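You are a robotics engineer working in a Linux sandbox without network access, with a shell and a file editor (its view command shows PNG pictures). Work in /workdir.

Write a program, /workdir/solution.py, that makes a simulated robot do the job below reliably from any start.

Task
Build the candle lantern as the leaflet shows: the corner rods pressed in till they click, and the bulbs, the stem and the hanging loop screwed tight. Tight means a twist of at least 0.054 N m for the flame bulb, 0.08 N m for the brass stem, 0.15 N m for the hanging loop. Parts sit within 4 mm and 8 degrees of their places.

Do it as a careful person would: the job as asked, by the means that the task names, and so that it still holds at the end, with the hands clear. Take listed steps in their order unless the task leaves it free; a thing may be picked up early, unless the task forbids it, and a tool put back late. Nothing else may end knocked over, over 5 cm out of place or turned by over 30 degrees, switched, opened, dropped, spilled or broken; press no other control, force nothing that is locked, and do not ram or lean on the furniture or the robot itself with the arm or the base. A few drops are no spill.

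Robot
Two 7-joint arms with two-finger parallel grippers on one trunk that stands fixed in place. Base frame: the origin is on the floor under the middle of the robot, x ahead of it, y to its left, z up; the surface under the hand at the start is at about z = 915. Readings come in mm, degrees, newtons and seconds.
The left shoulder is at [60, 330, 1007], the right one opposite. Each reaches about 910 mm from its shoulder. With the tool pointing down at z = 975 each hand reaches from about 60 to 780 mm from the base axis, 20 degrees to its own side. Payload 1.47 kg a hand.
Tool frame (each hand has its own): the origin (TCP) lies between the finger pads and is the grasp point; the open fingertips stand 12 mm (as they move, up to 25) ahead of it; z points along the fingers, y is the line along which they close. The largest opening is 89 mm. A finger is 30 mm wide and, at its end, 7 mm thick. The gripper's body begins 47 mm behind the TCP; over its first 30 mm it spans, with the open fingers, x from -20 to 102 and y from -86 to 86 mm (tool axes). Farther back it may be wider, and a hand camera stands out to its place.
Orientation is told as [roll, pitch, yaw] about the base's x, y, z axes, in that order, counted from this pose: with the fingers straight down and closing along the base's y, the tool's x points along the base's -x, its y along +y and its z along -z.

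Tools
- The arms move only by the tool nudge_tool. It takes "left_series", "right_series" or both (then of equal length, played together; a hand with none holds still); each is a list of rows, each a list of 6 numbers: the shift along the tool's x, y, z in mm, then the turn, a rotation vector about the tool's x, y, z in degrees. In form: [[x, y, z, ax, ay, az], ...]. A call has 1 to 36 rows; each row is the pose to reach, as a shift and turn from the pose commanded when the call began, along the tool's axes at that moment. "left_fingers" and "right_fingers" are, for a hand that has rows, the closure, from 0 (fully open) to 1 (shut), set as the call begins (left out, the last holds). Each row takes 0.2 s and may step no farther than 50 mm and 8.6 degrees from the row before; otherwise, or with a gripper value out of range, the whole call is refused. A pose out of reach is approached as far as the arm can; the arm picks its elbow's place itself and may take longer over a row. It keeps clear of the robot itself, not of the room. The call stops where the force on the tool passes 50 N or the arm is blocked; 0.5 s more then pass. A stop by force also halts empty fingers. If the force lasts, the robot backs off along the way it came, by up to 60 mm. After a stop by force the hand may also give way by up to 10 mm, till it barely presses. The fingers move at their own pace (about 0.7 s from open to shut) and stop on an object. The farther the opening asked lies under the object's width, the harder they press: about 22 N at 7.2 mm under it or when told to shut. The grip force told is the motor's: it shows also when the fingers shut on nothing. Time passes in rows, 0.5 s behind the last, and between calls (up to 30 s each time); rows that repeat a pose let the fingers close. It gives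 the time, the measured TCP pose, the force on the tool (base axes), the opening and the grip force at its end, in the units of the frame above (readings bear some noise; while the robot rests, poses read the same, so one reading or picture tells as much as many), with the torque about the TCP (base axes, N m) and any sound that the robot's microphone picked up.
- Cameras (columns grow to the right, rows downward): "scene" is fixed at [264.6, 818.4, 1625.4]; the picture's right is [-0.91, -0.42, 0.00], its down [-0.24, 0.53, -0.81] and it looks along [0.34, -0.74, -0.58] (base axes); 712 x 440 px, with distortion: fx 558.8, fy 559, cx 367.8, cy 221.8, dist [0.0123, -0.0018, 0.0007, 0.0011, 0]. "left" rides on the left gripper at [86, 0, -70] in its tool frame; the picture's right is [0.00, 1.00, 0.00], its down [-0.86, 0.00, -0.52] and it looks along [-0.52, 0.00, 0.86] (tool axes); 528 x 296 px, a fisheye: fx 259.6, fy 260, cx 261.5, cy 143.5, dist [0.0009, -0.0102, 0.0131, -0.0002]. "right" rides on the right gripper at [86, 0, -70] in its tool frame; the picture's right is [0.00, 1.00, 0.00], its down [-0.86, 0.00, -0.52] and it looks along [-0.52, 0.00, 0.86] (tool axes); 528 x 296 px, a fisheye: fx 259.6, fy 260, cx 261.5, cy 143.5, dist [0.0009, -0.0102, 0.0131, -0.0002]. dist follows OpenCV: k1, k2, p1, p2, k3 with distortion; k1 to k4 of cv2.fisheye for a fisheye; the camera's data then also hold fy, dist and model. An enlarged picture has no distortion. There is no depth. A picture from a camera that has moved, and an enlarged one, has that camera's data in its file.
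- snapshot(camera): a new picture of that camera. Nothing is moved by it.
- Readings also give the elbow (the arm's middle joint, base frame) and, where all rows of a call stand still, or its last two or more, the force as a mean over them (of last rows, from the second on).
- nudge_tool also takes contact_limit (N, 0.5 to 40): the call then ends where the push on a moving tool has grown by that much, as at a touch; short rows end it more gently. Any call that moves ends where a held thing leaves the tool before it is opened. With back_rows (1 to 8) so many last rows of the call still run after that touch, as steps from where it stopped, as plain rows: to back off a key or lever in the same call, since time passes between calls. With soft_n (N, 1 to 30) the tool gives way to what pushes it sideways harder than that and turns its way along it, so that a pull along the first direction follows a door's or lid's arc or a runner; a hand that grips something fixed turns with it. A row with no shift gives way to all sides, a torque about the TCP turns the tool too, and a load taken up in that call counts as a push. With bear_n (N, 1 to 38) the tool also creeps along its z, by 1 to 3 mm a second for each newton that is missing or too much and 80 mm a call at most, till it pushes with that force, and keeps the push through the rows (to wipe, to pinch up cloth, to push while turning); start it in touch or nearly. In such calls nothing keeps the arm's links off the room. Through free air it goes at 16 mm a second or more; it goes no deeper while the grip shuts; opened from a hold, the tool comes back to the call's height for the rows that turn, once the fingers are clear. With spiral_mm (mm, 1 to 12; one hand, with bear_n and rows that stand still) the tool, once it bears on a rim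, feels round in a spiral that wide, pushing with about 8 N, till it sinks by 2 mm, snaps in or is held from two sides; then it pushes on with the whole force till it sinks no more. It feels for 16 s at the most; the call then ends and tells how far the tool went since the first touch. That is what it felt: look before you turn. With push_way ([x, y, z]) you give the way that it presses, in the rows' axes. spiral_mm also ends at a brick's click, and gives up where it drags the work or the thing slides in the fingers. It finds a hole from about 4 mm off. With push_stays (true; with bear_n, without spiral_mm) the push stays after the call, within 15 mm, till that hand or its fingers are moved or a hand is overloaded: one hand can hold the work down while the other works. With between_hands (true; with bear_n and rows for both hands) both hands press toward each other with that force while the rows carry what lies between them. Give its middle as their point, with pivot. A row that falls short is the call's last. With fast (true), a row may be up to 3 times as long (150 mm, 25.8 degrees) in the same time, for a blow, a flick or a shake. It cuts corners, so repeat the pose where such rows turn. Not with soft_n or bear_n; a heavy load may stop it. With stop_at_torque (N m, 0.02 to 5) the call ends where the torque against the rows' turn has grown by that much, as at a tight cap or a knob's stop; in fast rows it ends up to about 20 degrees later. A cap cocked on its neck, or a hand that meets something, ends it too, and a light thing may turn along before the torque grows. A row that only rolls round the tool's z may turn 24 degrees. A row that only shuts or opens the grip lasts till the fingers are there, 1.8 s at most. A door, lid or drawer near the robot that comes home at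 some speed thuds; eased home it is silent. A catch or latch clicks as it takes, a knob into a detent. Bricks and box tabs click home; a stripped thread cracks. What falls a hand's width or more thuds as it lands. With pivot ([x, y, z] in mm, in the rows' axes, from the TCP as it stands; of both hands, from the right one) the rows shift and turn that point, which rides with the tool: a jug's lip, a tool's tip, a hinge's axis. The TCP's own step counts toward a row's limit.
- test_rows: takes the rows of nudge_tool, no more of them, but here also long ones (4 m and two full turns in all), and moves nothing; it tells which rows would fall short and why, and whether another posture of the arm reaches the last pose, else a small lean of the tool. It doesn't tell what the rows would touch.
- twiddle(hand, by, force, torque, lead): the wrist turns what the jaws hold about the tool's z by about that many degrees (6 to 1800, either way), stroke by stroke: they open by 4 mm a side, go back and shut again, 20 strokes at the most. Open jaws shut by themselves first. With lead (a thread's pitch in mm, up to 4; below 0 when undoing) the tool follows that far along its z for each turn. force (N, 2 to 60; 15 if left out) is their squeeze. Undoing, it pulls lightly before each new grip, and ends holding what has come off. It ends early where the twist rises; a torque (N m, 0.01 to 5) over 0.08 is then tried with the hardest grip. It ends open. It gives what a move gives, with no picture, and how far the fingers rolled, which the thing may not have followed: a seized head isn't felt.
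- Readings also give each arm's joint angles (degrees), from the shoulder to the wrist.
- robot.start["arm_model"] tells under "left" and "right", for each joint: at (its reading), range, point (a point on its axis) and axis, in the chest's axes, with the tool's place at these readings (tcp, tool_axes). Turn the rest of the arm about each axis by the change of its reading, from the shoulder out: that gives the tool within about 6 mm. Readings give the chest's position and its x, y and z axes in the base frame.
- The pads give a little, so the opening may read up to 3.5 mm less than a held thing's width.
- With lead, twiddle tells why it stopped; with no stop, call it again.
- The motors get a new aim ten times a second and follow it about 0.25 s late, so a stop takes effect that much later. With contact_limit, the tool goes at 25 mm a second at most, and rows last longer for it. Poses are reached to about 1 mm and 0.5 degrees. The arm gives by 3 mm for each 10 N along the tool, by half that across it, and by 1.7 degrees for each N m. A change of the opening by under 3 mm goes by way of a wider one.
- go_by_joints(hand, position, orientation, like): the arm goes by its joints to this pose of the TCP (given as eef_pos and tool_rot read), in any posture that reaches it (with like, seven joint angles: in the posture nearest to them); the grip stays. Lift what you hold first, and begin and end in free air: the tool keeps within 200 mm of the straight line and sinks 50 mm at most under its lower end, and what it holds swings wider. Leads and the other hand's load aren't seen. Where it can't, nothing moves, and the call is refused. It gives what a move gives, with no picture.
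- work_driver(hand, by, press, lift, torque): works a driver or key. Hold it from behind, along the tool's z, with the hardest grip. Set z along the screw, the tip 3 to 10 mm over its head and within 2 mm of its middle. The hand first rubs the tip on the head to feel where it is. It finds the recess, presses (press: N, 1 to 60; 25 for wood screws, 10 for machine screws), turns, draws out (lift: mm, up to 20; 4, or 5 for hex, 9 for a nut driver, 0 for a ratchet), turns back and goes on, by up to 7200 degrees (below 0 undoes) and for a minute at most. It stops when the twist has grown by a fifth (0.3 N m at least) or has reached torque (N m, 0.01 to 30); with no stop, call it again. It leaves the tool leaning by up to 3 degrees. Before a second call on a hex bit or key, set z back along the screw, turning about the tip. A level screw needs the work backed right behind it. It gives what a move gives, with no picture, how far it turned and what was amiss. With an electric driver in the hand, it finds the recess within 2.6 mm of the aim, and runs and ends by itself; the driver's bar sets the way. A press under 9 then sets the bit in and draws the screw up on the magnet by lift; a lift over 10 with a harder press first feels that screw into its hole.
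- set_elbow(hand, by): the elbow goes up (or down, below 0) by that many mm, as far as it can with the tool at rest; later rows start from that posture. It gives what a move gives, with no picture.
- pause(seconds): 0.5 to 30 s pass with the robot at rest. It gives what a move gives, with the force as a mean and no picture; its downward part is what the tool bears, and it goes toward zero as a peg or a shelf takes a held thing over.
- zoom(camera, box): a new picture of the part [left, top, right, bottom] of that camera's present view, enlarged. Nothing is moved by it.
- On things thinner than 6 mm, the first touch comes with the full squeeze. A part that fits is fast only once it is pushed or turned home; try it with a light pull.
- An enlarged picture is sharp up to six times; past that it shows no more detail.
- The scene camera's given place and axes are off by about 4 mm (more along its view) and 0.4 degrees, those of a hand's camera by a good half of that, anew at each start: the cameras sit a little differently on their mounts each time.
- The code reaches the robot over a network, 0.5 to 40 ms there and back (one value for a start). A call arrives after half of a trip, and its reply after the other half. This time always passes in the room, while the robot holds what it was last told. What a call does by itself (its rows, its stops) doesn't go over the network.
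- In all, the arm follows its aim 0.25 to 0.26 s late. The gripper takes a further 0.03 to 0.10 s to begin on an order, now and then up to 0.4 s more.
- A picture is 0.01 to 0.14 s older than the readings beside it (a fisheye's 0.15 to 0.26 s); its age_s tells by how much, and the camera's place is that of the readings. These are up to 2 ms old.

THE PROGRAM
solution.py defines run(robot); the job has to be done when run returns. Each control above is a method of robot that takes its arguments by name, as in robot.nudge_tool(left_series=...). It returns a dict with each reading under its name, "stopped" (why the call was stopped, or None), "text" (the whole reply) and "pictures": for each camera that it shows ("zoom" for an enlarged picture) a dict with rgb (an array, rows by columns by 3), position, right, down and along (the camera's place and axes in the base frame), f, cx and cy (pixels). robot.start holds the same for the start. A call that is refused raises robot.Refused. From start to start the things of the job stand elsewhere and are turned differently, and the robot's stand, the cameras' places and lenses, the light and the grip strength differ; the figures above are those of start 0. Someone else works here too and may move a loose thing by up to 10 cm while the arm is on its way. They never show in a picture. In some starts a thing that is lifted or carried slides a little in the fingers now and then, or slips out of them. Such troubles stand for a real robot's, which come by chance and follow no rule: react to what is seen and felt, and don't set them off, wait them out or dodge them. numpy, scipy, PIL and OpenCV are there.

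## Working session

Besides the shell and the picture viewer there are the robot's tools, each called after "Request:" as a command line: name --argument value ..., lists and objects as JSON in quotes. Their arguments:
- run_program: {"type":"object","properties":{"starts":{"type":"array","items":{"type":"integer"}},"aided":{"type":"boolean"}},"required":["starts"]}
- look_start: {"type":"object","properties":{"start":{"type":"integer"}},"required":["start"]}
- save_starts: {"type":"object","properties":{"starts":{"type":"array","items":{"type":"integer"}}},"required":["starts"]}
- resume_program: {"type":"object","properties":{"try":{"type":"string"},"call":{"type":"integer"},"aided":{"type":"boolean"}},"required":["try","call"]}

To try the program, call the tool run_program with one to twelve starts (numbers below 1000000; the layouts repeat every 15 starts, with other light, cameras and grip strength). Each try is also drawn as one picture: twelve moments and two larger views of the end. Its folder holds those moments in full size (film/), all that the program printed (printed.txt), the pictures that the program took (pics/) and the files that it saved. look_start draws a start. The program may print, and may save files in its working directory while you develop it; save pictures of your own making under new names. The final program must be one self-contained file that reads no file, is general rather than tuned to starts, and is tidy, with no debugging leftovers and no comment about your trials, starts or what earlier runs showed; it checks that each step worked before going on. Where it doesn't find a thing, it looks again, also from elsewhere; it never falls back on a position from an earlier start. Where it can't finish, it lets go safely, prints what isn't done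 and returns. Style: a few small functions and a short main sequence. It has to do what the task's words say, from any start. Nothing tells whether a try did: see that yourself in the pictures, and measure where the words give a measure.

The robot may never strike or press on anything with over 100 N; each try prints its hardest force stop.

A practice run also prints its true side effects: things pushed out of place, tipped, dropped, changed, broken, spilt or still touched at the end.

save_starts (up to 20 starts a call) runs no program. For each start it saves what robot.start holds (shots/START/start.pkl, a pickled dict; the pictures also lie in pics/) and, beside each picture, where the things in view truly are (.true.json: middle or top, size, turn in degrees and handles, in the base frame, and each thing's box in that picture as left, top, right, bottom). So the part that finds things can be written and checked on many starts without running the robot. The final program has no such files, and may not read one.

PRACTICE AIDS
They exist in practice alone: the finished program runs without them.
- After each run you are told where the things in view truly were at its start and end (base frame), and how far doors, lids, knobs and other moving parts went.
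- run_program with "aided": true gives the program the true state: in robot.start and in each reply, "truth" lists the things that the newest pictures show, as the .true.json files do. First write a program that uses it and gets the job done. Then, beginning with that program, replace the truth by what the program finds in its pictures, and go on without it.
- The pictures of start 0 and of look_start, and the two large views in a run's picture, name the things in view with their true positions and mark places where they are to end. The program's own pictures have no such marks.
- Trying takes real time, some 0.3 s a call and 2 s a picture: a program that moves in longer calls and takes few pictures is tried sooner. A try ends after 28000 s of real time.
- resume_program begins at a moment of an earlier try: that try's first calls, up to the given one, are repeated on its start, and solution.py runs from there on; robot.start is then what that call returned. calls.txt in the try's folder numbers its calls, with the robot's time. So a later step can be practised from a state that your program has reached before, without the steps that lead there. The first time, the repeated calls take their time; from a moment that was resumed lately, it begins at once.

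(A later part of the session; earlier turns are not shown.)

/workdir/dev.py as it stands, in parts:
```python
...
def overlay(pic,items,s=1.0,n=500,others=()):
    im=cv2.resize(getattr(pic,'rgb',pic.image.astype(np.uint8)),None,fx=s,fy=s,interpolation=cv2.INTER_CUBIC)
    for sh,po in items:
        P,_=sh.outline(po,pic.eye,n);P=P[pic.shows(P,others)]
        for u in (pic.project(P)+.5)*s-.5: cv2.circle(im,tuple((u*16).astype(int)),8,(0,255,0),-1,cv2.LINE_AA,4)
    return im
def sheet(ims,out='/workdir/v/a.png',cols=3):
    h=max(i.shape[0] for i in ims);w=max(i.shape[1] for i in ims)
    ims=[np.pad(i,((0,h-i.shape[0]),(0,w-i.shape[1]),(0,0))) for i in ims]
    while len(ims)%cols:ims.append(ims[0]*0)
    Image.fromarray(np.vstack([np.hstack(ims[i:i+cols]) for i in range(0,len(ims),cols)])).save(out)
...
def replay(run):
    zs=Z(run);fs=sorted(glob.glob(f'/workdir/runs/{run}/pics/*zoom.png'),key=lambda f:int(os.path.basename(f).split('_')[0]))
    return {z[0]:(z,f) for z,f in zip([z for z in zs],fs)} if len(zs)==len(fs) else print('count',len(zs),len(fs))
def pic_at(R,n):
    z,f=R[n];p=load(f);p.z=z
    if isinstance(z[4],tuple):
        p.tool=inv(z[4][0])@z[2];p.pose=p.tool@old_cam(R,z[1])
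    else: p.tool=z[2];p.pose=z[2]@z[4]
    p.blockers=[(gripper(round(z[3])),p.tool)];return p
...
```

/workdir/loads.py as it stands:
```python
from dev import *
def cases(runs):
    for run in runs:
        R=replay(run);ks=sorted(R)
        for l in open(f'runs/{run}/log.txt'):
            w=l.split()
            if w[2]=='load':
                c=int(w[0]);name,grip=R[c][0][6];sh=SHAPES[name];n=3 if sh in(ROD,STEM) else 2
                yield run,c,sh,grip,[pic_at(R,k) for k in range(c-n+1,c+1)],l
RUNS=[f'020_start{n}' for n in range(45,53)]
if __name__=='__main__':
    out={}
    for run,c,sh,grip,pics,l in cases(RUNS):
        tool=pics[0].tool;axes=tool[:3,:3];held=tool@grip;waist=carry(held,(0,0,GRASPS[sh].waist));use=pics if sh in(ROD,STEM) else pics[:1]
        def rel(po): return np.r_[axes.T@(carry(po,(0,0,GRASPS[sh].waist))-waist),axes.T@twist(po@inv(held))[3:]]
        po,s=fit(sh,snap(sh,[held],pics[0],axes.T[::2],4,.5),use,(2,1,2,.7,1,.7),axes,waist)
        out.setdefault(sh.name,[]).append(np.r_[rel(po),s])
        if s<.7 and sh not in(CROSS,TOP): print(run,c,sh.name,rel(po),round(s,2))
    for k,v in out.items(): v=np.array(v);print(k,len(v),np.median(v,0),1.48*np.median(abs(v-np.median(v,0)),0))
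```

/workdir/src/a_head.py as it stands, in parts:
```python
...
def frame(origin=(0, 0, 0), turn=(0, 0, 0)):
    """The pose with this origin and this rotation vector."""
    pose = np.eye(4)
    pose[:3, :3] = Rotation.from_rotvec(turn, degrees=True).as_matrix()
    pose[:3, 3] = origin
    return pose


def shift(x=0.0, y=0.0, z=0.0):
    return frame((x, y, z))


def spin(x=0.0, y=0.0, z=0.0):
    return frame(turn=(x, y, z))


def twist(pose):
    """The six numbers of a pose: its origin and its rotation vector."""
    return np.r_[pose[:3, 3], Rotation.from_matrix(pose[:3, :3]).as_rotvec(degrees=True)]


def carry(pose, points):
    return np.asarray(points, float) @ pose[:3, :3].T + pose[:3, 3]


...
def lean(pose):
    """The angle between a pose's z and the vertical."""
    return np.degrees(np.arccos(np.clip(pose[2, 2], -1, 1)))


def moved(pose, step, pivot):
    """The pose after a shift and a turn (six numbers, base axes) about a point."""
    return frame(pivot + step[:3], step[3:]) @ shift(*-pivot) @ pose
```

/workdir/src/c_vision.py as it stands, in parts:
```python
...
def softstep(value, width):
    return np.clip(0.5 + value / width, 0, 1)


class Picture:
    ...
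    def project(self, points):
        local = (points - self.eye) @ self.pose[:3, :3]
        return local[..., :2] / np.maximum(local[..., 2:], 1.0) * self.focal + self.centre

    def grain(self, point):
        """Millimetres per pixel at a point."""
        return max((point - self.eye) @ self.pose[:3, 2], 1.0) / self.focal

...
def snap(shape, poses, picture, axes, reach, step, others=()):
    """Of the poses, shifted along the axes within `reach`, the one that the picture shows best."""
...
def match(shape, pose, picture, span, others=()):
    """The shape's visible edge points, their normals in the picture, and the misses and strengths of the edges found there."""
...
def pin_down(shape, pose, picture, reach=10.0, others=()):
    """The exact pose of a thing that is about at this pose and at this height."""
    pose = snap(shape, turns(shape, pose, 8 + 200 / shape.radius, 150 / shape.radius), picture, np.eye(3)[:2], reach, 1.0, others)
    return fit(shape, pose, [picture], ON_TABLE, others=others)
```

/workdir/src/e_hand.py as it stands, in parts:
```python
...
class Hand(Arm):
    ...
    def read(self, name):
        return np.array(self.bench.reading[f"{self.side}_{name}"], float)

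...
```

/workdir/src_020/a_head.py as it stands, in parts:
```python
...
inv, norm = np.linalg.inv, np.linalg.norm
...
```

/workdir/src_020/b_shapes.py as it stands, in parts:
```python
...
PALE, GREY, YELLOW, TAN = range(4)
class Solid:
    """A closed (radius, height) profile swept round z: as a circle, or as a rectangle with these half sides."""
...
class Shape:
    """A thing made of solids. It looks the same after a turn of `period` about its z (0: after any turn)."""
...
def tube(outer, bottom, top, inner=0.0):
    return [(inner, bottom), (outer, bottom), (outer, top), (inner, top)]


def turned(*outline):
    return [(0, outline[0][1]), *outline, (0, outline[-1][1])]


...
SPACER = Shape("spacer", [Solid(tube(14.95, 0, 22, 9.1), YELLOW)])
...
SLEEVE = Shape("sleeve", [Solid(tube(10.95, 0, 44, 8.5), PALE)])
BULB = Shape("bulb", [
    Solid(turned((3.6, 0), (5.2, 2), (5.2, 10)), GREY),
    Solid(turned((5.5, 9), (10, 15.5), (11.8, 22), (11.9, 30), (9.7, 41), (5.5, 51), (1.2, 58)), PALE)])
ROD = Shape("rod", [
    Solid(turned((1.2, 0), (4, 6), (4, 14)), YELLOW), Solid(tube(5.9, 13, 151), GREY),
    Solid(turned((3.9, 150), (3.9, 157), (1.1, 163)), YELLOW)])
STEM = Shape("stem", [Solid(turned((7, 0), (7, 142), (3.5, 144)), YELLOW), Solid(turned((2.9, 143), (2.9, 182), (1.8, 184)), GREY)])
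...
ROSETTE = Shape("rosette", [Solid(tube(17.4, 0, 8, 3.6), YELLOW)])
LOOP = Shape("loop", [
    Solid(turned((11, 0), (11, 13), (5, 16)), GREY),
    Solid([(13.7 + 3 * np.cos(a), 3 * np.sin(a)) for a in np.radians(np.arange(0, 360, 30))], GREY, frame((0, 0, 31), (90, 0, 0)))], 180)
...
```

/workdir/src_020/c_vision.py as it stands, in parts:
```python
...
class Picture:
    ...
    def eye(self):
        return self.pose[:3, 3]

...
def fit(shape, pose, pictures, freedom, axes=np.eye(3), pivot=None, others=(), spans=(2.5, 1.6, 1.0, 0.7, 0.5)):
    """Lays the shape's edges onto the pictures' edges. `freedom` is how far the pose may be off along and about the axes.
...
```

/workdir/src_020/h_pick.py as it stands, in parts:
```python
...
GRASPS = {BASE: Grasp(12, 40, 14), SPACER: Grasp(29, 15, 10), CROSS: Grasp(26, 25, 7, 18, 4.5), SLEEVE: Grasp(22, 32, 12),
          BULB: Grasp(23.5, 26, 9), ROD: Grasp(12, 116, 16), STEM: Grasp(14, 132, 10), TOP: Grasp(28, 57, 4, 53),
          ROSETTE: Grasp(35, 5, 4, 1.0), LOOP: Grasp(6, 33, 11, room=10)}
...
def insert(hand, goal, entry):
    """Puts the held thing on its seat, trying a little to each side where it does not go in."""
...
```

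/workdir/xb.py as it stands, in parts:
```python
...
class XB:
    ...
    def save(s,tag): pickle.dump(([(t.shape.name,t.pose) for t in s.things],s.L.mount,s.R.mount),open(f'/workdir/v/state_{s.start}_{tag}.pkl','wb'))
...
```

View /workdir/v/a.png

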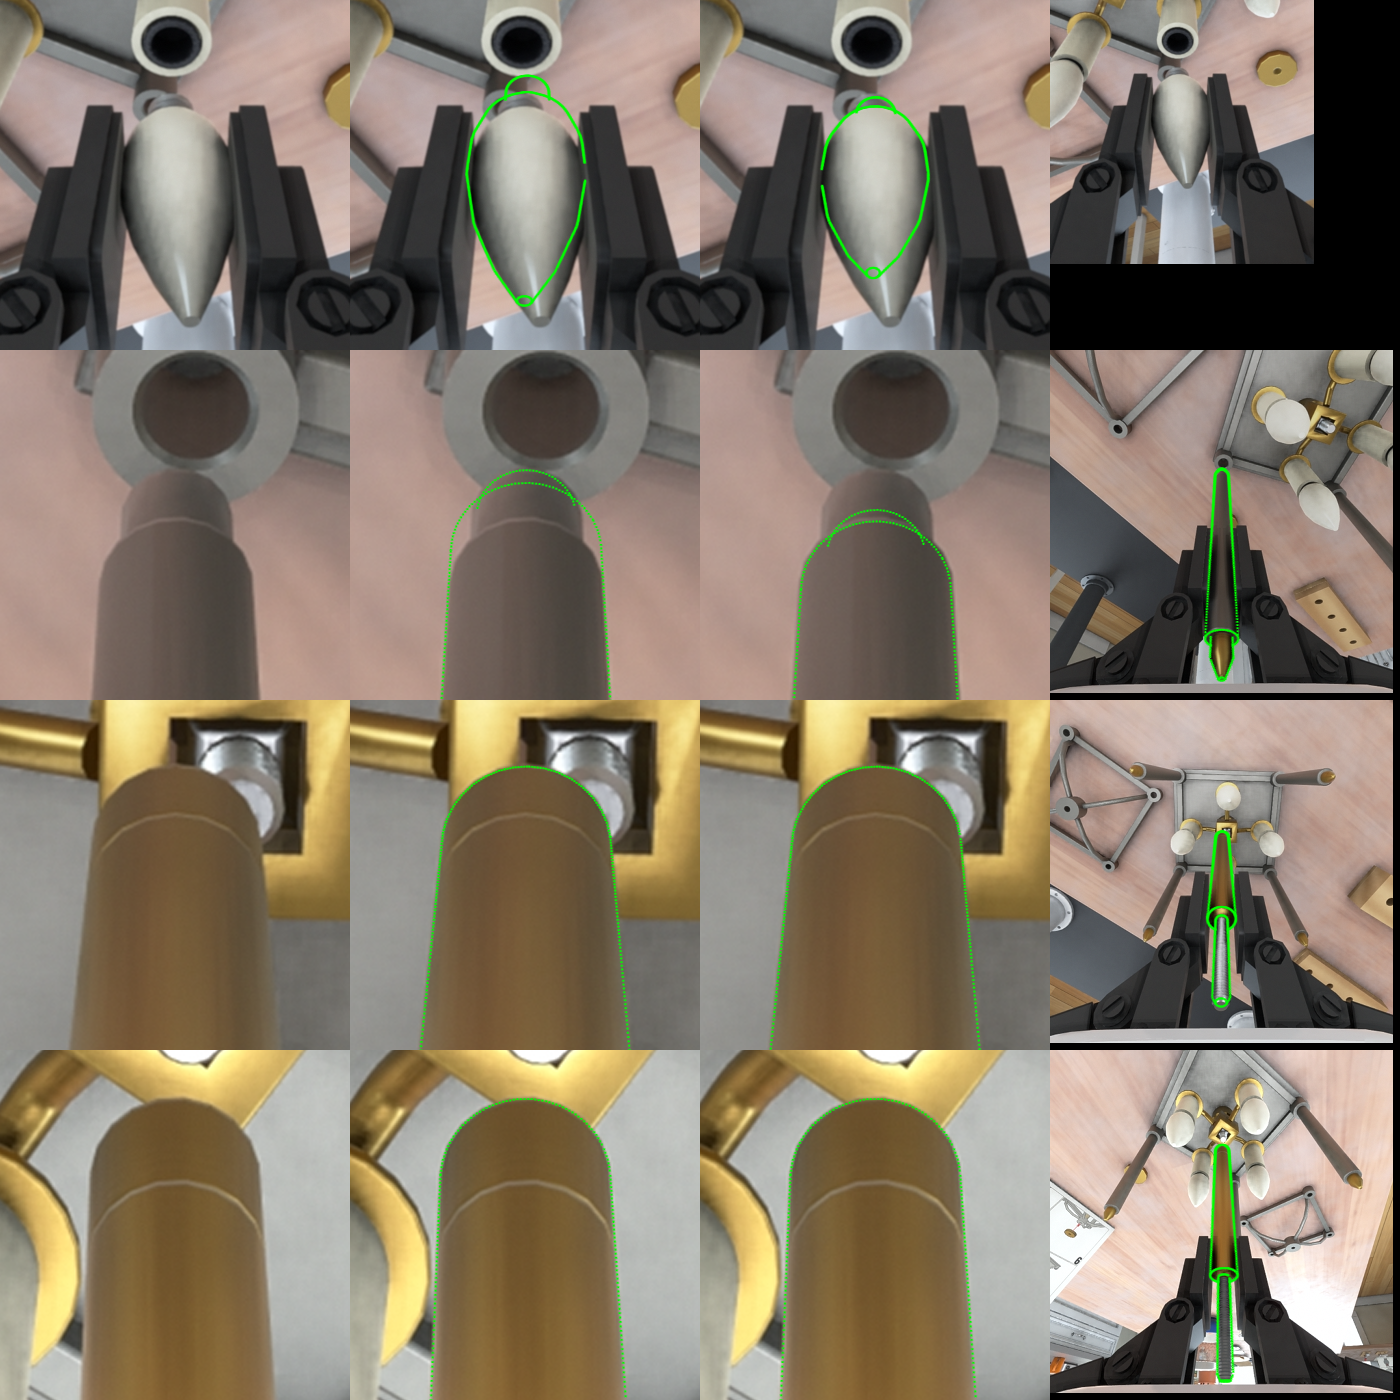

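```bash
cd /workdir && cat > tune.py <<'E'
from loads import *
from scipy.optimize import minimize
def score(sh,po,pics,others=()):
    t=[]
    for p in pics:
        P,n,m,st=match(sh,po,p,.8,others)
        if len(P): t.append(softstep(st-2,3)*np.exp(-(m*p.grain(P.mean(0))/.3)**2))
    return np.concatenate(t).mean()
def tune(make,v,C,rounds=3,step=.6,log=True):
    # C: list of dict(pose,pics,freedom,axes,others)
    def ev(v,keep=False):
        sh=make(*v);s=[]
        for c in C:
            po,_=fit(sh,c['pose'],c['pics'],c['freedom'],c['axes'],others=c.get('others',()),spans=(1.0,.6))
            s.append(score(sh,po,c['pics'],c.get('others',())))
            if keep:c['pose']=po
        return np.mean(s)
    v=np.array(v,float);ev(v,True);best=ev(v,True);print(v,best)
    for r in range(rounds):
        for i in range(len(v)):
            e=np.eye(len(v))[i]*step;a,b=ev(v-e),ev(v+e)
            d=np.clip((b-a)/(2*(2*best-a-b)),-1.5,1.5) if 2*best>a+b else np.sign(b-a)
            s=ev(v+d*e)
            if s>best: v=v+d*e;best=ev(v,True)
        print(v,round(best,3),flush=True);step*=.6
    return v
def held_cases(shape,sh,freedom,skip=()):
    C=[]
    for run,c,s,grip,pics,l in cases(RUNS):
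        if s is not shape or (run[-2:],c) in skip: continue
        tool=pics[0].tool;axes=tool[:3,:3];held=tool@grip;use=pics[::2] if s in(ROD,STEM) else pics[:1]
        waist=carry(held,(0,0,GRASPS[s].waist))
        H=[fit(sh,snap(sh,[moved(shift(*(k*held[:3,2]))@held,np.r_[0,0,0,a*axes[:,1]],waist) for a in(-1,0,1)],use[0],axes.T[::2],4,.5),use,freedom,axes,waist) for k in(0,-6,-12)]
        po,share=max(H,key=lambda h:h[1]);C.append(dict(pose=po,pics=use,freedom=freedom,axes=axes,tag=(run[-2:],c),held=held,share=share))
    return C
def crop(p,pt,r,items,s):
    u=p.project(pt);im=overlay(p,items,s*p.grain(pt),900);sc=s*p.grain(pt);c=(u*sc).astype(int);K=int(r*s)
    return np.pad(im,((K,K),(K,K),(0,0)))[max(c[1],0):c[1]+2*K,max(c[0],0):c[0]+2*K]
E
cat > /tmp/t.py <<'E'
import sys;sys.path.insert(0,'/workdir')
from tune import *
def make(r1,hc,h1,R,h2,r2,h3,r3):
    return Shape("rod", [Solid(turned((r1-hc*.8, 0), (r1, hc), (r1, h1+1)), GREY), Solid(tube(R, h1, h2), GREY),Solid(turned((r2, h2-1), (r2, h3), (r3, 163)), YELLOW)])
v=[4.5,2.3,15.5,5.9,151,3.9,157,1.1]
C=held_cases(ROD,make(*v),(3,.3,3,.5,1,.3))
print([(c['tag'],round(c['share'],2)) for c in C])
C=[c for c in C if c['share']>.7][::2]
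v=tune(make,v,C,3);sh=make(*v)
ims=[]
for c in C[:8]: ims+=[crop(c['pics'][1],carry(c['pose'],(0,0,8)),14,[(sh,c['pose'])],12),crop(c['pics'][0],carry(c['pose'],(0,0,153)),14,[(sh,c['pose'])],12)]
sheet(ims,cols=4)
E
time python3 /tmp/t.py
```

```text
[(('45', 396), np.float32(0.9)), (('45', 418), np.float32(0.92)), (('45', 438), np.float32(0.79)), (('45', 459), np.float32(0.82)), (('46', 307), np.float32(0.89)), (('46', 324), np.float32(0.92)), (('46', 341), np.float32(0.88)), (('46', 358), np.float32(0.86)), (('47', 326), np.float32(0.93)), (('47', 345), np.float32(0.92)), (('47', 362), np.float32(0.85)), (('47', 380), np.float32(0.85)), (('49', 333), np.float32(0.92)), (('49', 352), np.float32(0.89)), (('49', 371), np.float32(0.88)), (('49', 392), np.float32(0.88)), (('50', 287), np.float32(0.95)), (('50', 303), np.float32(0.91)), (('50', 319), np.float32(0.93)), (('50', 372), np.float32(0.89))]
[  4.5   2.3  15.5   5.9 151.    3.9 157.    1.1] 0.7219542143101612
[  4.5    1.48  15.73   5.9  151.     3.9  157.     1.1 ] 0.727
[  4.5    1.69  16.09   5.91 151.     3.93 157.     1.1 ] 0.731
[  4.44   1.9   16.09   5.91 151.     3.96 157.     1.1 ] 0.733
real	0m27.857s
user	0m27.543s
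sys	0m0.442s
```

View /workdir/v/a.png

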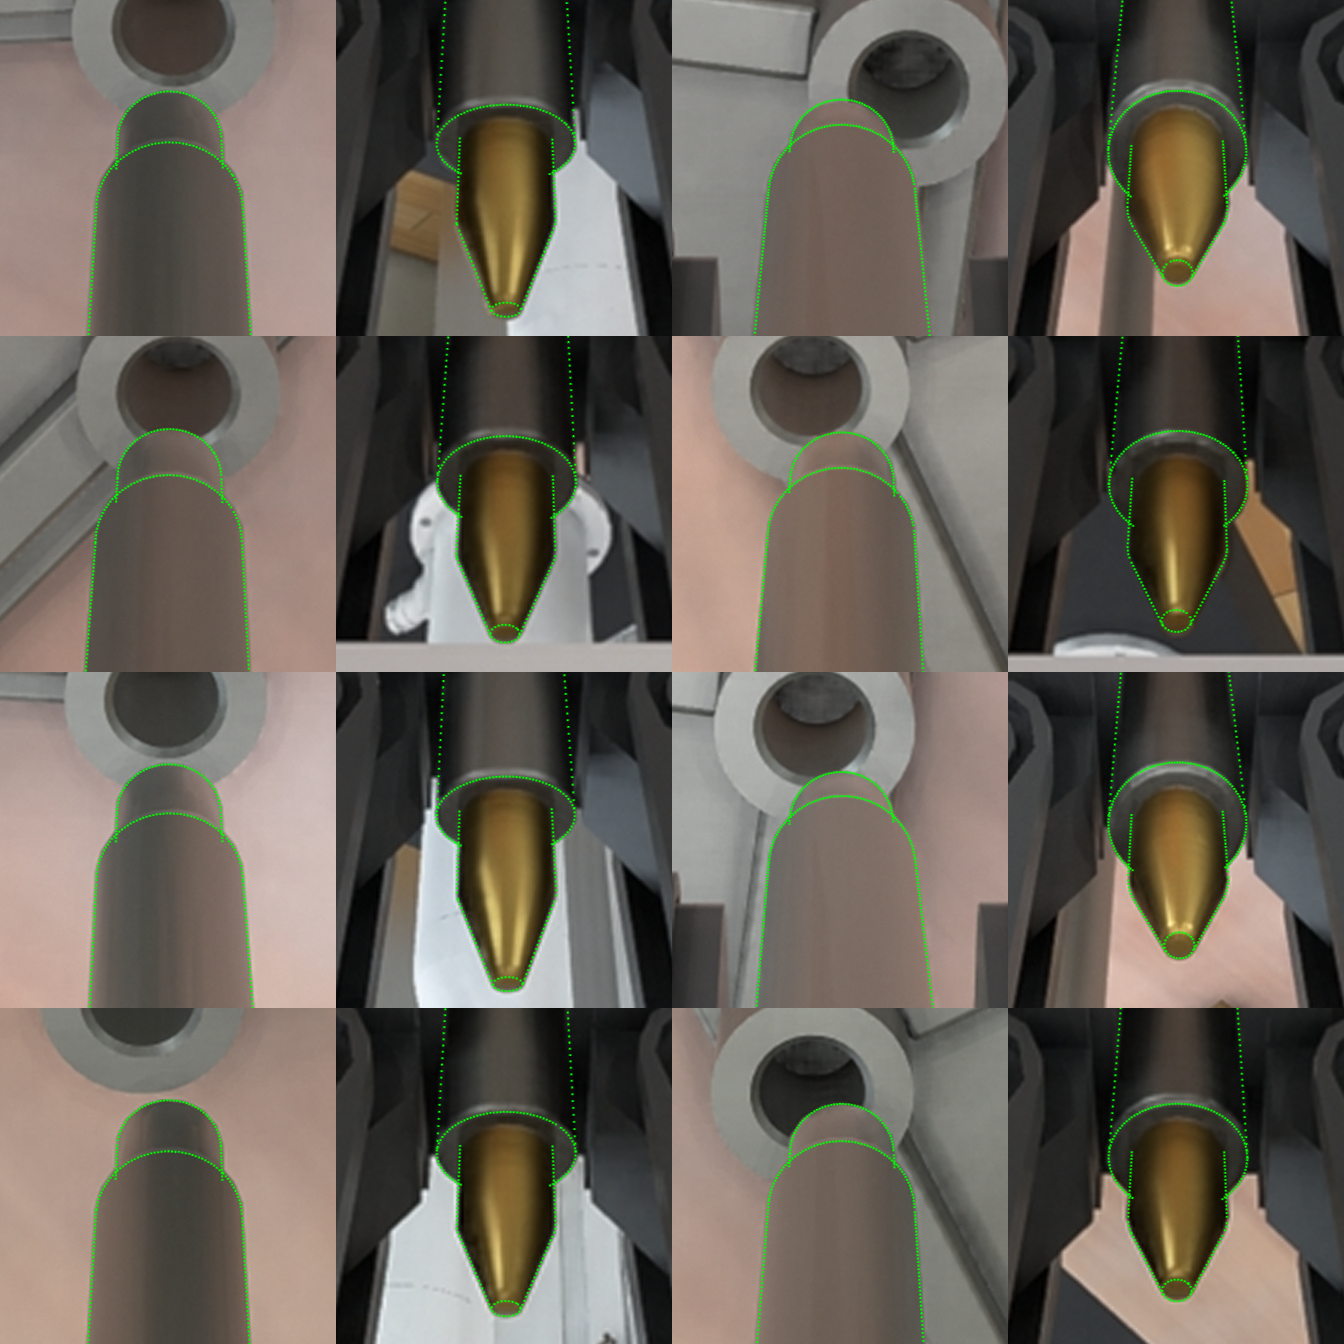

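```bash
cd /workdir && python3 - <<'E'
s=open('src/b_shapes.py').read()
s=s.replace("Solid(turned((1.2, 0), (4, 6), (4, 14)), YELLOW), Solid(tube(5.9, 13, 151), GREY),","Solid(turned((3, 0), (4.45, 1.9), (4.45, 17)), GREY), Solid(tube(5.9, 16, 151), GREY),").replace("(3.9, 150), (3.9, 157)","(3.95, 150), (3.95, 157)")
open('src/b_shapes.py','w').write(s)
E
cat >> tune.py <<'E'
def logged(kind,name):
    for run in RUNS:
        R=None
        for l in open(f'runs/{run}/log.txt'):
            m=re.match(r'(\d+) \d+s '+kind+' '+name+r' <([-\d.]+),([-\d.]+),([-\d.]+) y([-\d.]+) l([\d.]+)>',l)
            if m:
                R=R or replay(run);c=int(m[1]);x,y,z,yaw,ln=map(float,m.groups()[1:])
                yield run,c,R,frame((x,y,915+z),(0,0,yaw)),ln
def table_cases(shape,sh):
    C=[]
    for run,c,R,po,ln in logged('locate',shape.name):
        p=pic_at(R,c);others=[(SHAPES[n],q) for n,q in p.z[7] if n in SHAPES and 15<norm(q[:3,3]-po[:3,3])<200]
        if ln>30: po=po@spin(y=ln);fr=(3,3,2,1,1,2)
        else: po[2,3]=915;fr=(3,3,.1,0,0,3)
        po,s=fit(sh,pin_down(sh,po,p,6,others)[0],[p],fr,others=others)
        if s>.55:C.append(dict(pose=po,pics=[p],freedom=fr,axes=np.eye(3),others=others,tag=(run[-2:],c),share=s))
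    return C
E
cat > /tmp/t.py <<'E'
import sys;sys.path.insert(0,'/workdir')
from tune import *
def make(r0,rc,h1,r1,r2,r3,r4,r5,r6,r7,r8):
    return Shape("bulb", [Solid(turned((r0, 0), (rc, 2), (rc, h1+1)), GREY),
    Solid(turned((r1, h1), (r2, 15.5), (r3, 21), (r4, 27), (r5, 34), (r6, 42), (r7, 51), (r8, 58)), PALE)])
v=[3.6,5.2,9,5.5,10,11.6,11.9,11.2,9.3,5.5,1.2]
sh=make(*v)
C=[c for c in held_cases(BULB,sh,(3,.3,3,2,1,.3)) if c['share']>.7];T=table_cases(BULB,sh);print(len(C),len(T),[round(lean(c['pose'])) for c in T])
v=tune(make,v,C+T,4,.4);sh=make(*v)
print(np.array([np.r_[c['axes'].T@twist(c['pose']@inv(c['held']))[3:]] for c in C]).T)
ims=[crop(c['pics'][0],carry(c['pose'],(0,0,29)),28,[(sh,c['pose'])],6) for c in C[:6]+sorted(T,key=lambda c:-lean(c['pose']))[:6]]
sheet(ims,cols=4)
E
time python3 /tmp/t.py
```

```text
23 22 [0, 0, 0, 0, 0, 0, 0, 0, 0, 0, 0, 0, 0, 0, 0, 0, 0, 0, 0, 0, 0, 0]
[ 3.6  5.2  9.   5.5 10.  11.6 11.9 11.2  9.3  5.5  1.2] 0.7313772797046293
[ 3.2   4.8   8.6   5.59 10.28 11.6  11.84 11.29  9.19  5.36  1.6 ] 0.833
[ 3.13  4.57  8.57  5.63 10.28 11.61 11.8  11.31  9.21  5.37  1.52] 0.849
[ 3.13  4.57  8.75  5.72 10.28 11.63 11.79 11.3   9.2   5.37  1.52] 0.853
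[ 3.15  4.57  8.7   5.63 10.28 11.63 11.79 11.3   9.2   5.37  1.52] 0.853
[[ 1.29  0.91  0.83  0.   -1.28 -0.49  1.04  0.18 -0.63 -1.03 -1.7  -0.73  0.62  0.35  0.85 -0.85  1.28  0.3  -1.5  -0.8   0.19  0.5  -0.68]
 [ 2.73 -0.52  1.29  2.59  1.32  2.02 -0.45  1.69  1.66  1.85  1.64  1.96  2.17  1.27  2.58  2.17  1.65  1.85  1.9   1.53  2.25  2.08  1.26]
 [-0.32  0.18  0.   -0.13  0.13 -0.38 -0.14 -0.02  0.14 -0.21 -0.08  0.17 -0.45 -0.11 -0.09 -0.26  0.04 -0.31  0.07 -0.04  0.32 -0.23 -0.36]]
real	1m16.544s
user	1m16.135s
sys	0m0.542s
```

View /workdir/v/a.png

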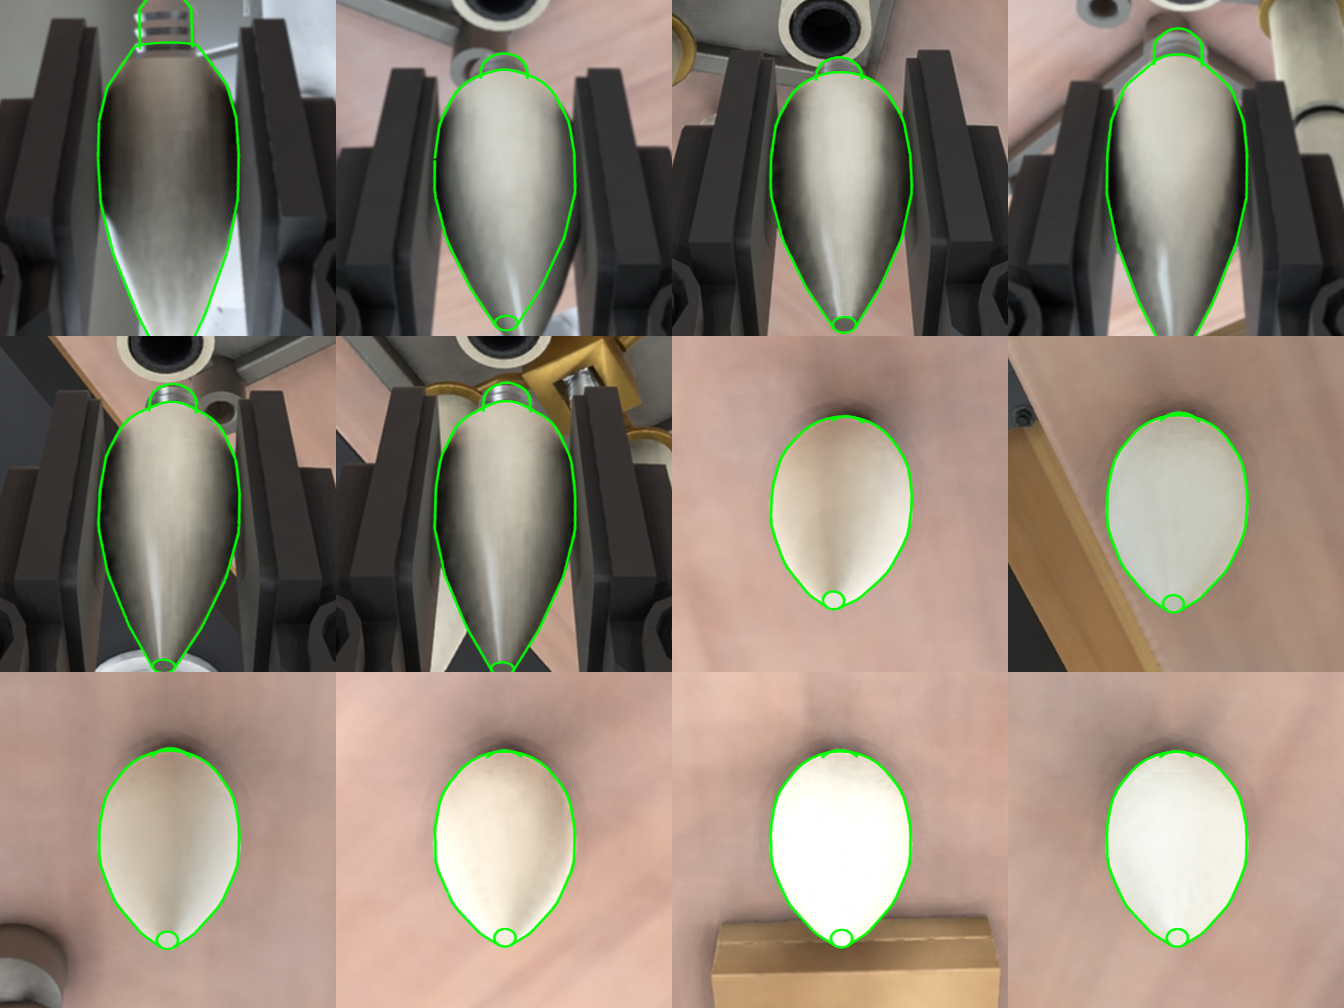

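```bash
cd /workdir && cat > /tmp/t.py <<'E'
import sys;sys.path.insert(0,'/workdir')
from tune import *
def make(r0,rc,h1,r1,r2,r3,r4,r5,r6,r7,r8):
    return Shape("bulb", [Solid(turned((r0, 0), (rc, 1.5), (rc, h1+1)), GREY),
    Solid(turned((r1, h1), (r2, 15.5), (r3, 21), (r4, 27), (r5, 34), (r6, 42), (r7, 51), (r8, 58)), PALE)])
v=[3.4,4.6,11.3,7,10.2,11.6,11.8,11.3,9.2,5.3,1.4]
sh=make(*v)
C=[c for c in held_cases(BULB,sh,(3,.3,3,2,.1,.3)) if c['share']>.7];T=table_cases(BULB,sh)
for c in C:
    a=(c['axes'].T@twist(c['pose']@inv(c['held']))[3:])[1];c['pose']=moved(c['pose'],np.r_[0,0,0,-a*c['axes'][:,1]],carry(c['pose'],(0,0,26)));c['freedom']=(3,.3,3,2,.02,.3)
v=tune(make,v,C+T,4,.4);sh=make(*v)
for fr in (1,3):print(np.array([(c['axes'].T@twist(fit(sh,c['pose'],c['pics'],(3,.3,3,2,fr,.3),c['axes'])[0]@inv(c['held']))[3:])[1] for c in C]))
print(np.array([(fit(sh,c['pose'],c['pics'],(3,3,3,0,0,0))[0]-c['pose'])[2,3] for c in T]))
ims=[crop(c['pics'][0],carry(c['pose'],(0,0,29)),33,[(sh,c['pose'])],6) for c in C[:6]]
sheet(ims,cols=3)
E
time python3 /tmp/t.py & 
cd /workdir; cat > /tmp/t2.py <<'E'
import sys;sys.path.insert(0,'/workdir')
from tune import *
ims=[]
for shape in (LOOP,ROSETTE,SPACER,SLEEVE):
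    C=held_cases(shape,shape,(3,.3,3,1,.3,.5))[:2];T=table_cases(shape,shape)[:2]
    ims+=[crop(c['pics'][0],carry(c['pose'],shape.middle),28,[(shape,c['pose'])],6) for c in C+T]
sheet(ims,'/workdir/v/b.png',cols=4)
E
python3 /tmp/t2.py; wait
```

```text
[ 3.4  4.6 11.3  7.  10.2 11.6 11.8 11.3  9.2  5.3  1.4] 0.7720974656938273
[ 3.34  4.2  10.9   7.4  10.25 11.57 11.8  11.24  9.12  5.32  1.47] 0.826
[ 3.58  3.96 10.54  7.38 10.3  11.58 11.76 11.23  9.1   5.3   1.49] 0.842
[ 3.69  3.96 10.4   7.38 10.31 11.61 11.74 11.22  9.09  5.29  1.48] 0.846
[ 3.78  4.05 10.39  7.38 10.31 11.61 11.74 11.22  9.09  5.29  1.48] 0.847
[0.15 0.09 0.12 0.62 0.08 0.65 0.6  0.37 0.35 0.51 0.3  0.57 0.69 0.06 0.9  1.01 0.26 0.47 0.4  0.77 0.65 0.61 0.02]
[0.34 0.06 0.15 1.3  0.09 0.83 0.68 0.45 0.43 0.65 0.37 0.7  0.88 0.07 1.11 1.22 0.33 0.56 0.55 0.86 0.91 0.74 0.03]
[ 0.   -0.03 -0.07  0.04 -0.04 -0.01  0.06  0.08  0.09  0.17  0.14  0.05  0.09  0.08  1.   -0.01 -0.06 -0.    0.14 -0.03  0.07 -0.  ]
real	1m23.960s
user	1m22.497s
sys	0m0.605s
```

View /workdir/v/b.png

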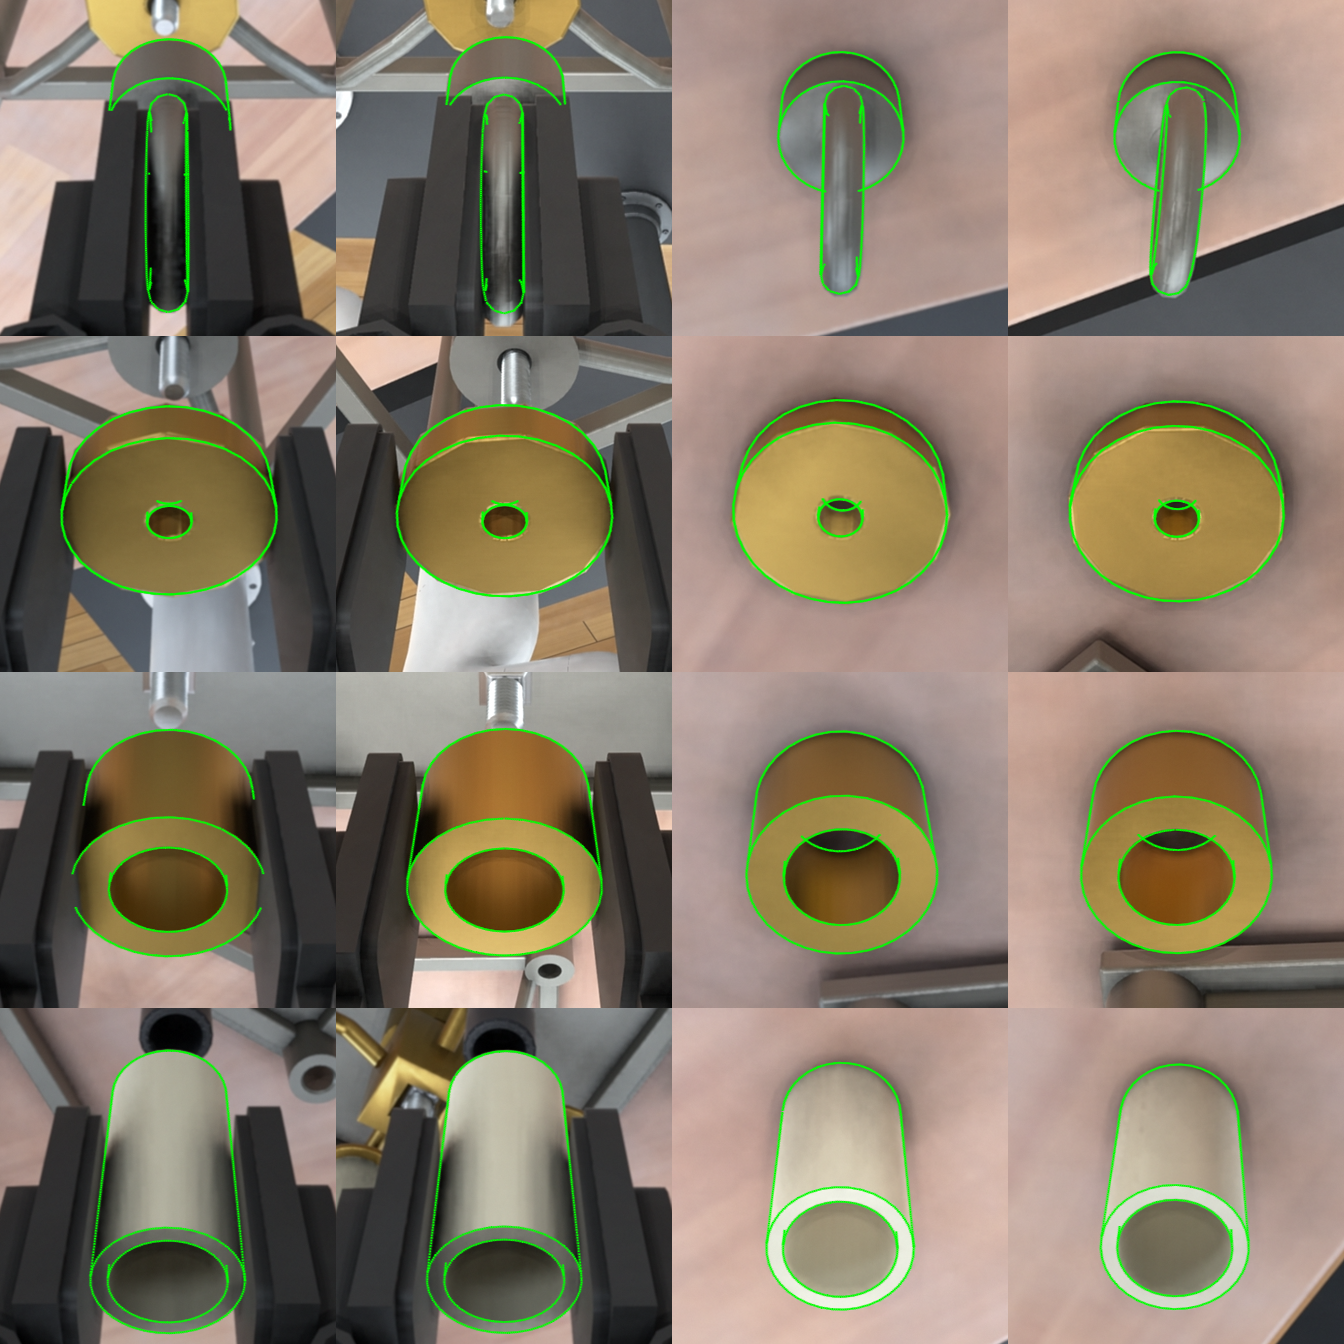

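```bash
cd /workdir && cat >> tune.py <<'E'
def pinned(shape,sh,roll=.5,least=.7):
    C=[c for c in held_cases(shape,sh,(3,.3,3,roll,.1,.3)) if c['share']>least]
    for c in C:
        a=(c['axes'].T@twist(c['pose']@inv(c['held']))[3:])[1];c['pose']=moved(c['pose'],np.r_[0,0,0,-a*c['axes'][:,1]],carry(c['pose'],(0,0,GRASPS[shape].waist)));c['freedom']=(3,.3,3,roll,.02,.3)
    return C
def swings(sh,C): print('swing',np.array([(c['axes'].T@twist(fit(sh,c['pose'],c['pics'],(3,.3,3,2,3,.3),c['axes'])[0]@inv(c['held']))[3:])[1] for c in C]))
E
cat > /tmp/t.py <<'E'
import sys;sys.path.insert(0,'/workdir')
from tune import *
def make(hc,rc,h1,r1,r2,r8,top):
    return Shape("bulb", [Solid(turned((2.5, 0), (rc, hc), (rc, h1+1)), GREY),
    Solid(turned((r1, h1), (r2, 15.5), (11.6, 21), (11.75, 27), (11.2, 34), (9.1, 42), (5.3, 51), (r8, top)), PALE)])
v=[2.5,4.55,11,7.5,10.3,1.5,58]
C=pinned(BULB,make(*v),2);T=table_cases(BULB,make(*v))
v=tune(make,v,C+T[::2],3,.4);sh=make(*v);swings(sh,C)
sheet([crop(c['pics'][0],carry(c['pose'],(0,0,29)),33,[(sh,c['pose'])],6) for c in C[:6]],cols=3)
E
cat > /tmp/t2.py <<'E'
import sys;sys.path.insert(0,'/workdir')
from tune import *
def make(R,h,rr,t,c):
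    return Shape("loop", [Solid(turned((R, 0), (R, h), (5, 16)), GREY),
    Solid([(rr + t * np.cos(a), t * np.sin(a)) for a in np.radians(np.arange(0, 360, 30))], GREY, frame((0, 0, c), (90, 0, 0)))], 180)
v=[11,13,13.7,3,31];C=pinned(LOOP,LOOP);T=table_cases(LOOP,LOOP);print(len(C),len(T))
v=tune(make,v,C+T,4,.4);swings(make(*v),C)
def make(R,h,r,c): return Shape('rosette',[Solid([(r,0),(R-c,0),(R,c),(R,h-c),(R-c,h),(r,h)],YELLOW)])
def make(R,h,r): return Shape('rosette',[Solid(tube(R,0,h,r),YELLOW)])
v=[17.4,8,3.6];C=pinned(ROSETTE,ROSETTE);T=table_cases(ROSETTE,ROSETTE)
v=tune(make,v,C+T,3,.3);swings(make(*v),C)
def make(R,h0,h,h2,r,r2,t): return Shape("stem", [Solid(turned((R-.5,0),(R, h0), (R, h), (3.5, h2)), YELLOW), Solid(turned((r, 143), (r, t), (r2, 184)), GREY)])
v=[7,.5,142,144,2.9,1.8,182];C=held_cases(STEM,STEM,(3,.3,3,.5,1,.3));print([c['share'] for c in C])
v=tune(make,v,C,3,.4);sh=make(*v)
sheet([crop(c['pics'][0],carry(c['pose'],(0,0,163)),28,[(sh,c['pose'])],8) for c in C[:3]],'/workdir/v/b.png',cols=3)
E
python3 /tmp/t.py > /tmp/o1 & python3 /tmp/t2.py; wait; cat /tmp/o1; python3 -c "
from PIL import Image
a,b=Image.open('v/a.png'),Image.open('v/b.png');c=Image.new('RGB',(max(a.width,b.width),a.height+b.height));c.paste(a);c.paste(b,(0,a.height));c.save('v/a.png')"
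```

```text
3 11
[11.  13.  13.7  3.  31. ] 0.6447866788395472
[10.62 12.56 13.88  3.06 31.6 ] 0.702
[10.92 12.25 13.88  3.06 31.24] 0.737
[10.86 12.46 13.88  3.13 31.1 ] 0.754
[10.86 12.33 13.85  3.11 31.18] 0.76
swing [ 0.74  0.53 -0.7 ]
[17.4  8.   3.6] 0.6984149920303265
[17.35  8.13  3.6 ] 0.703
[17.35  8.13  3.6 ] 0.703
[17.35  8.13  3.6 ] 0.703
swing [0.74 1.19 1.32]
[np.float32(0.83576787), np.float32(0.80955935), np.float32(0.8909857), np.float32(0.81771034)]
[  7.    0.5 142.  144.    2.9   1.8 182. ] 0.6501050225705385
[  6.9   0.9 142.  144.4   2.9   2.2 182.4] 0.687
[  6.88   1.26 142.24 144.63   2.92   1.96 182.47] 0.696
[  6.85   1.26 142.17 144.63   2.92   1.96 182.47] 0.7
[ 2.5   4.55 11.    7.5  10.3   1.5  58.  ] 0.7956977610123321
[ 2.1   4.95 10.66  7.45 10.31  1.5  58.12] 0.832
[ 1.75  4.94 10.66  7.5  10.34  1.47 58.13] 0.836
[ 1.73  5.   10.59  7.52 10.36  1.47 58.11] 0.839
swing [ 0.96 -0.2  -0.18  0.44 -0.28  0.51  0.33  0.04  0.12  0.34  0.08  0.44  0.64 -0.19  0.88  0.75  0.07  0.28  0.18  0.24  0.65  0.49 -0.07]
```

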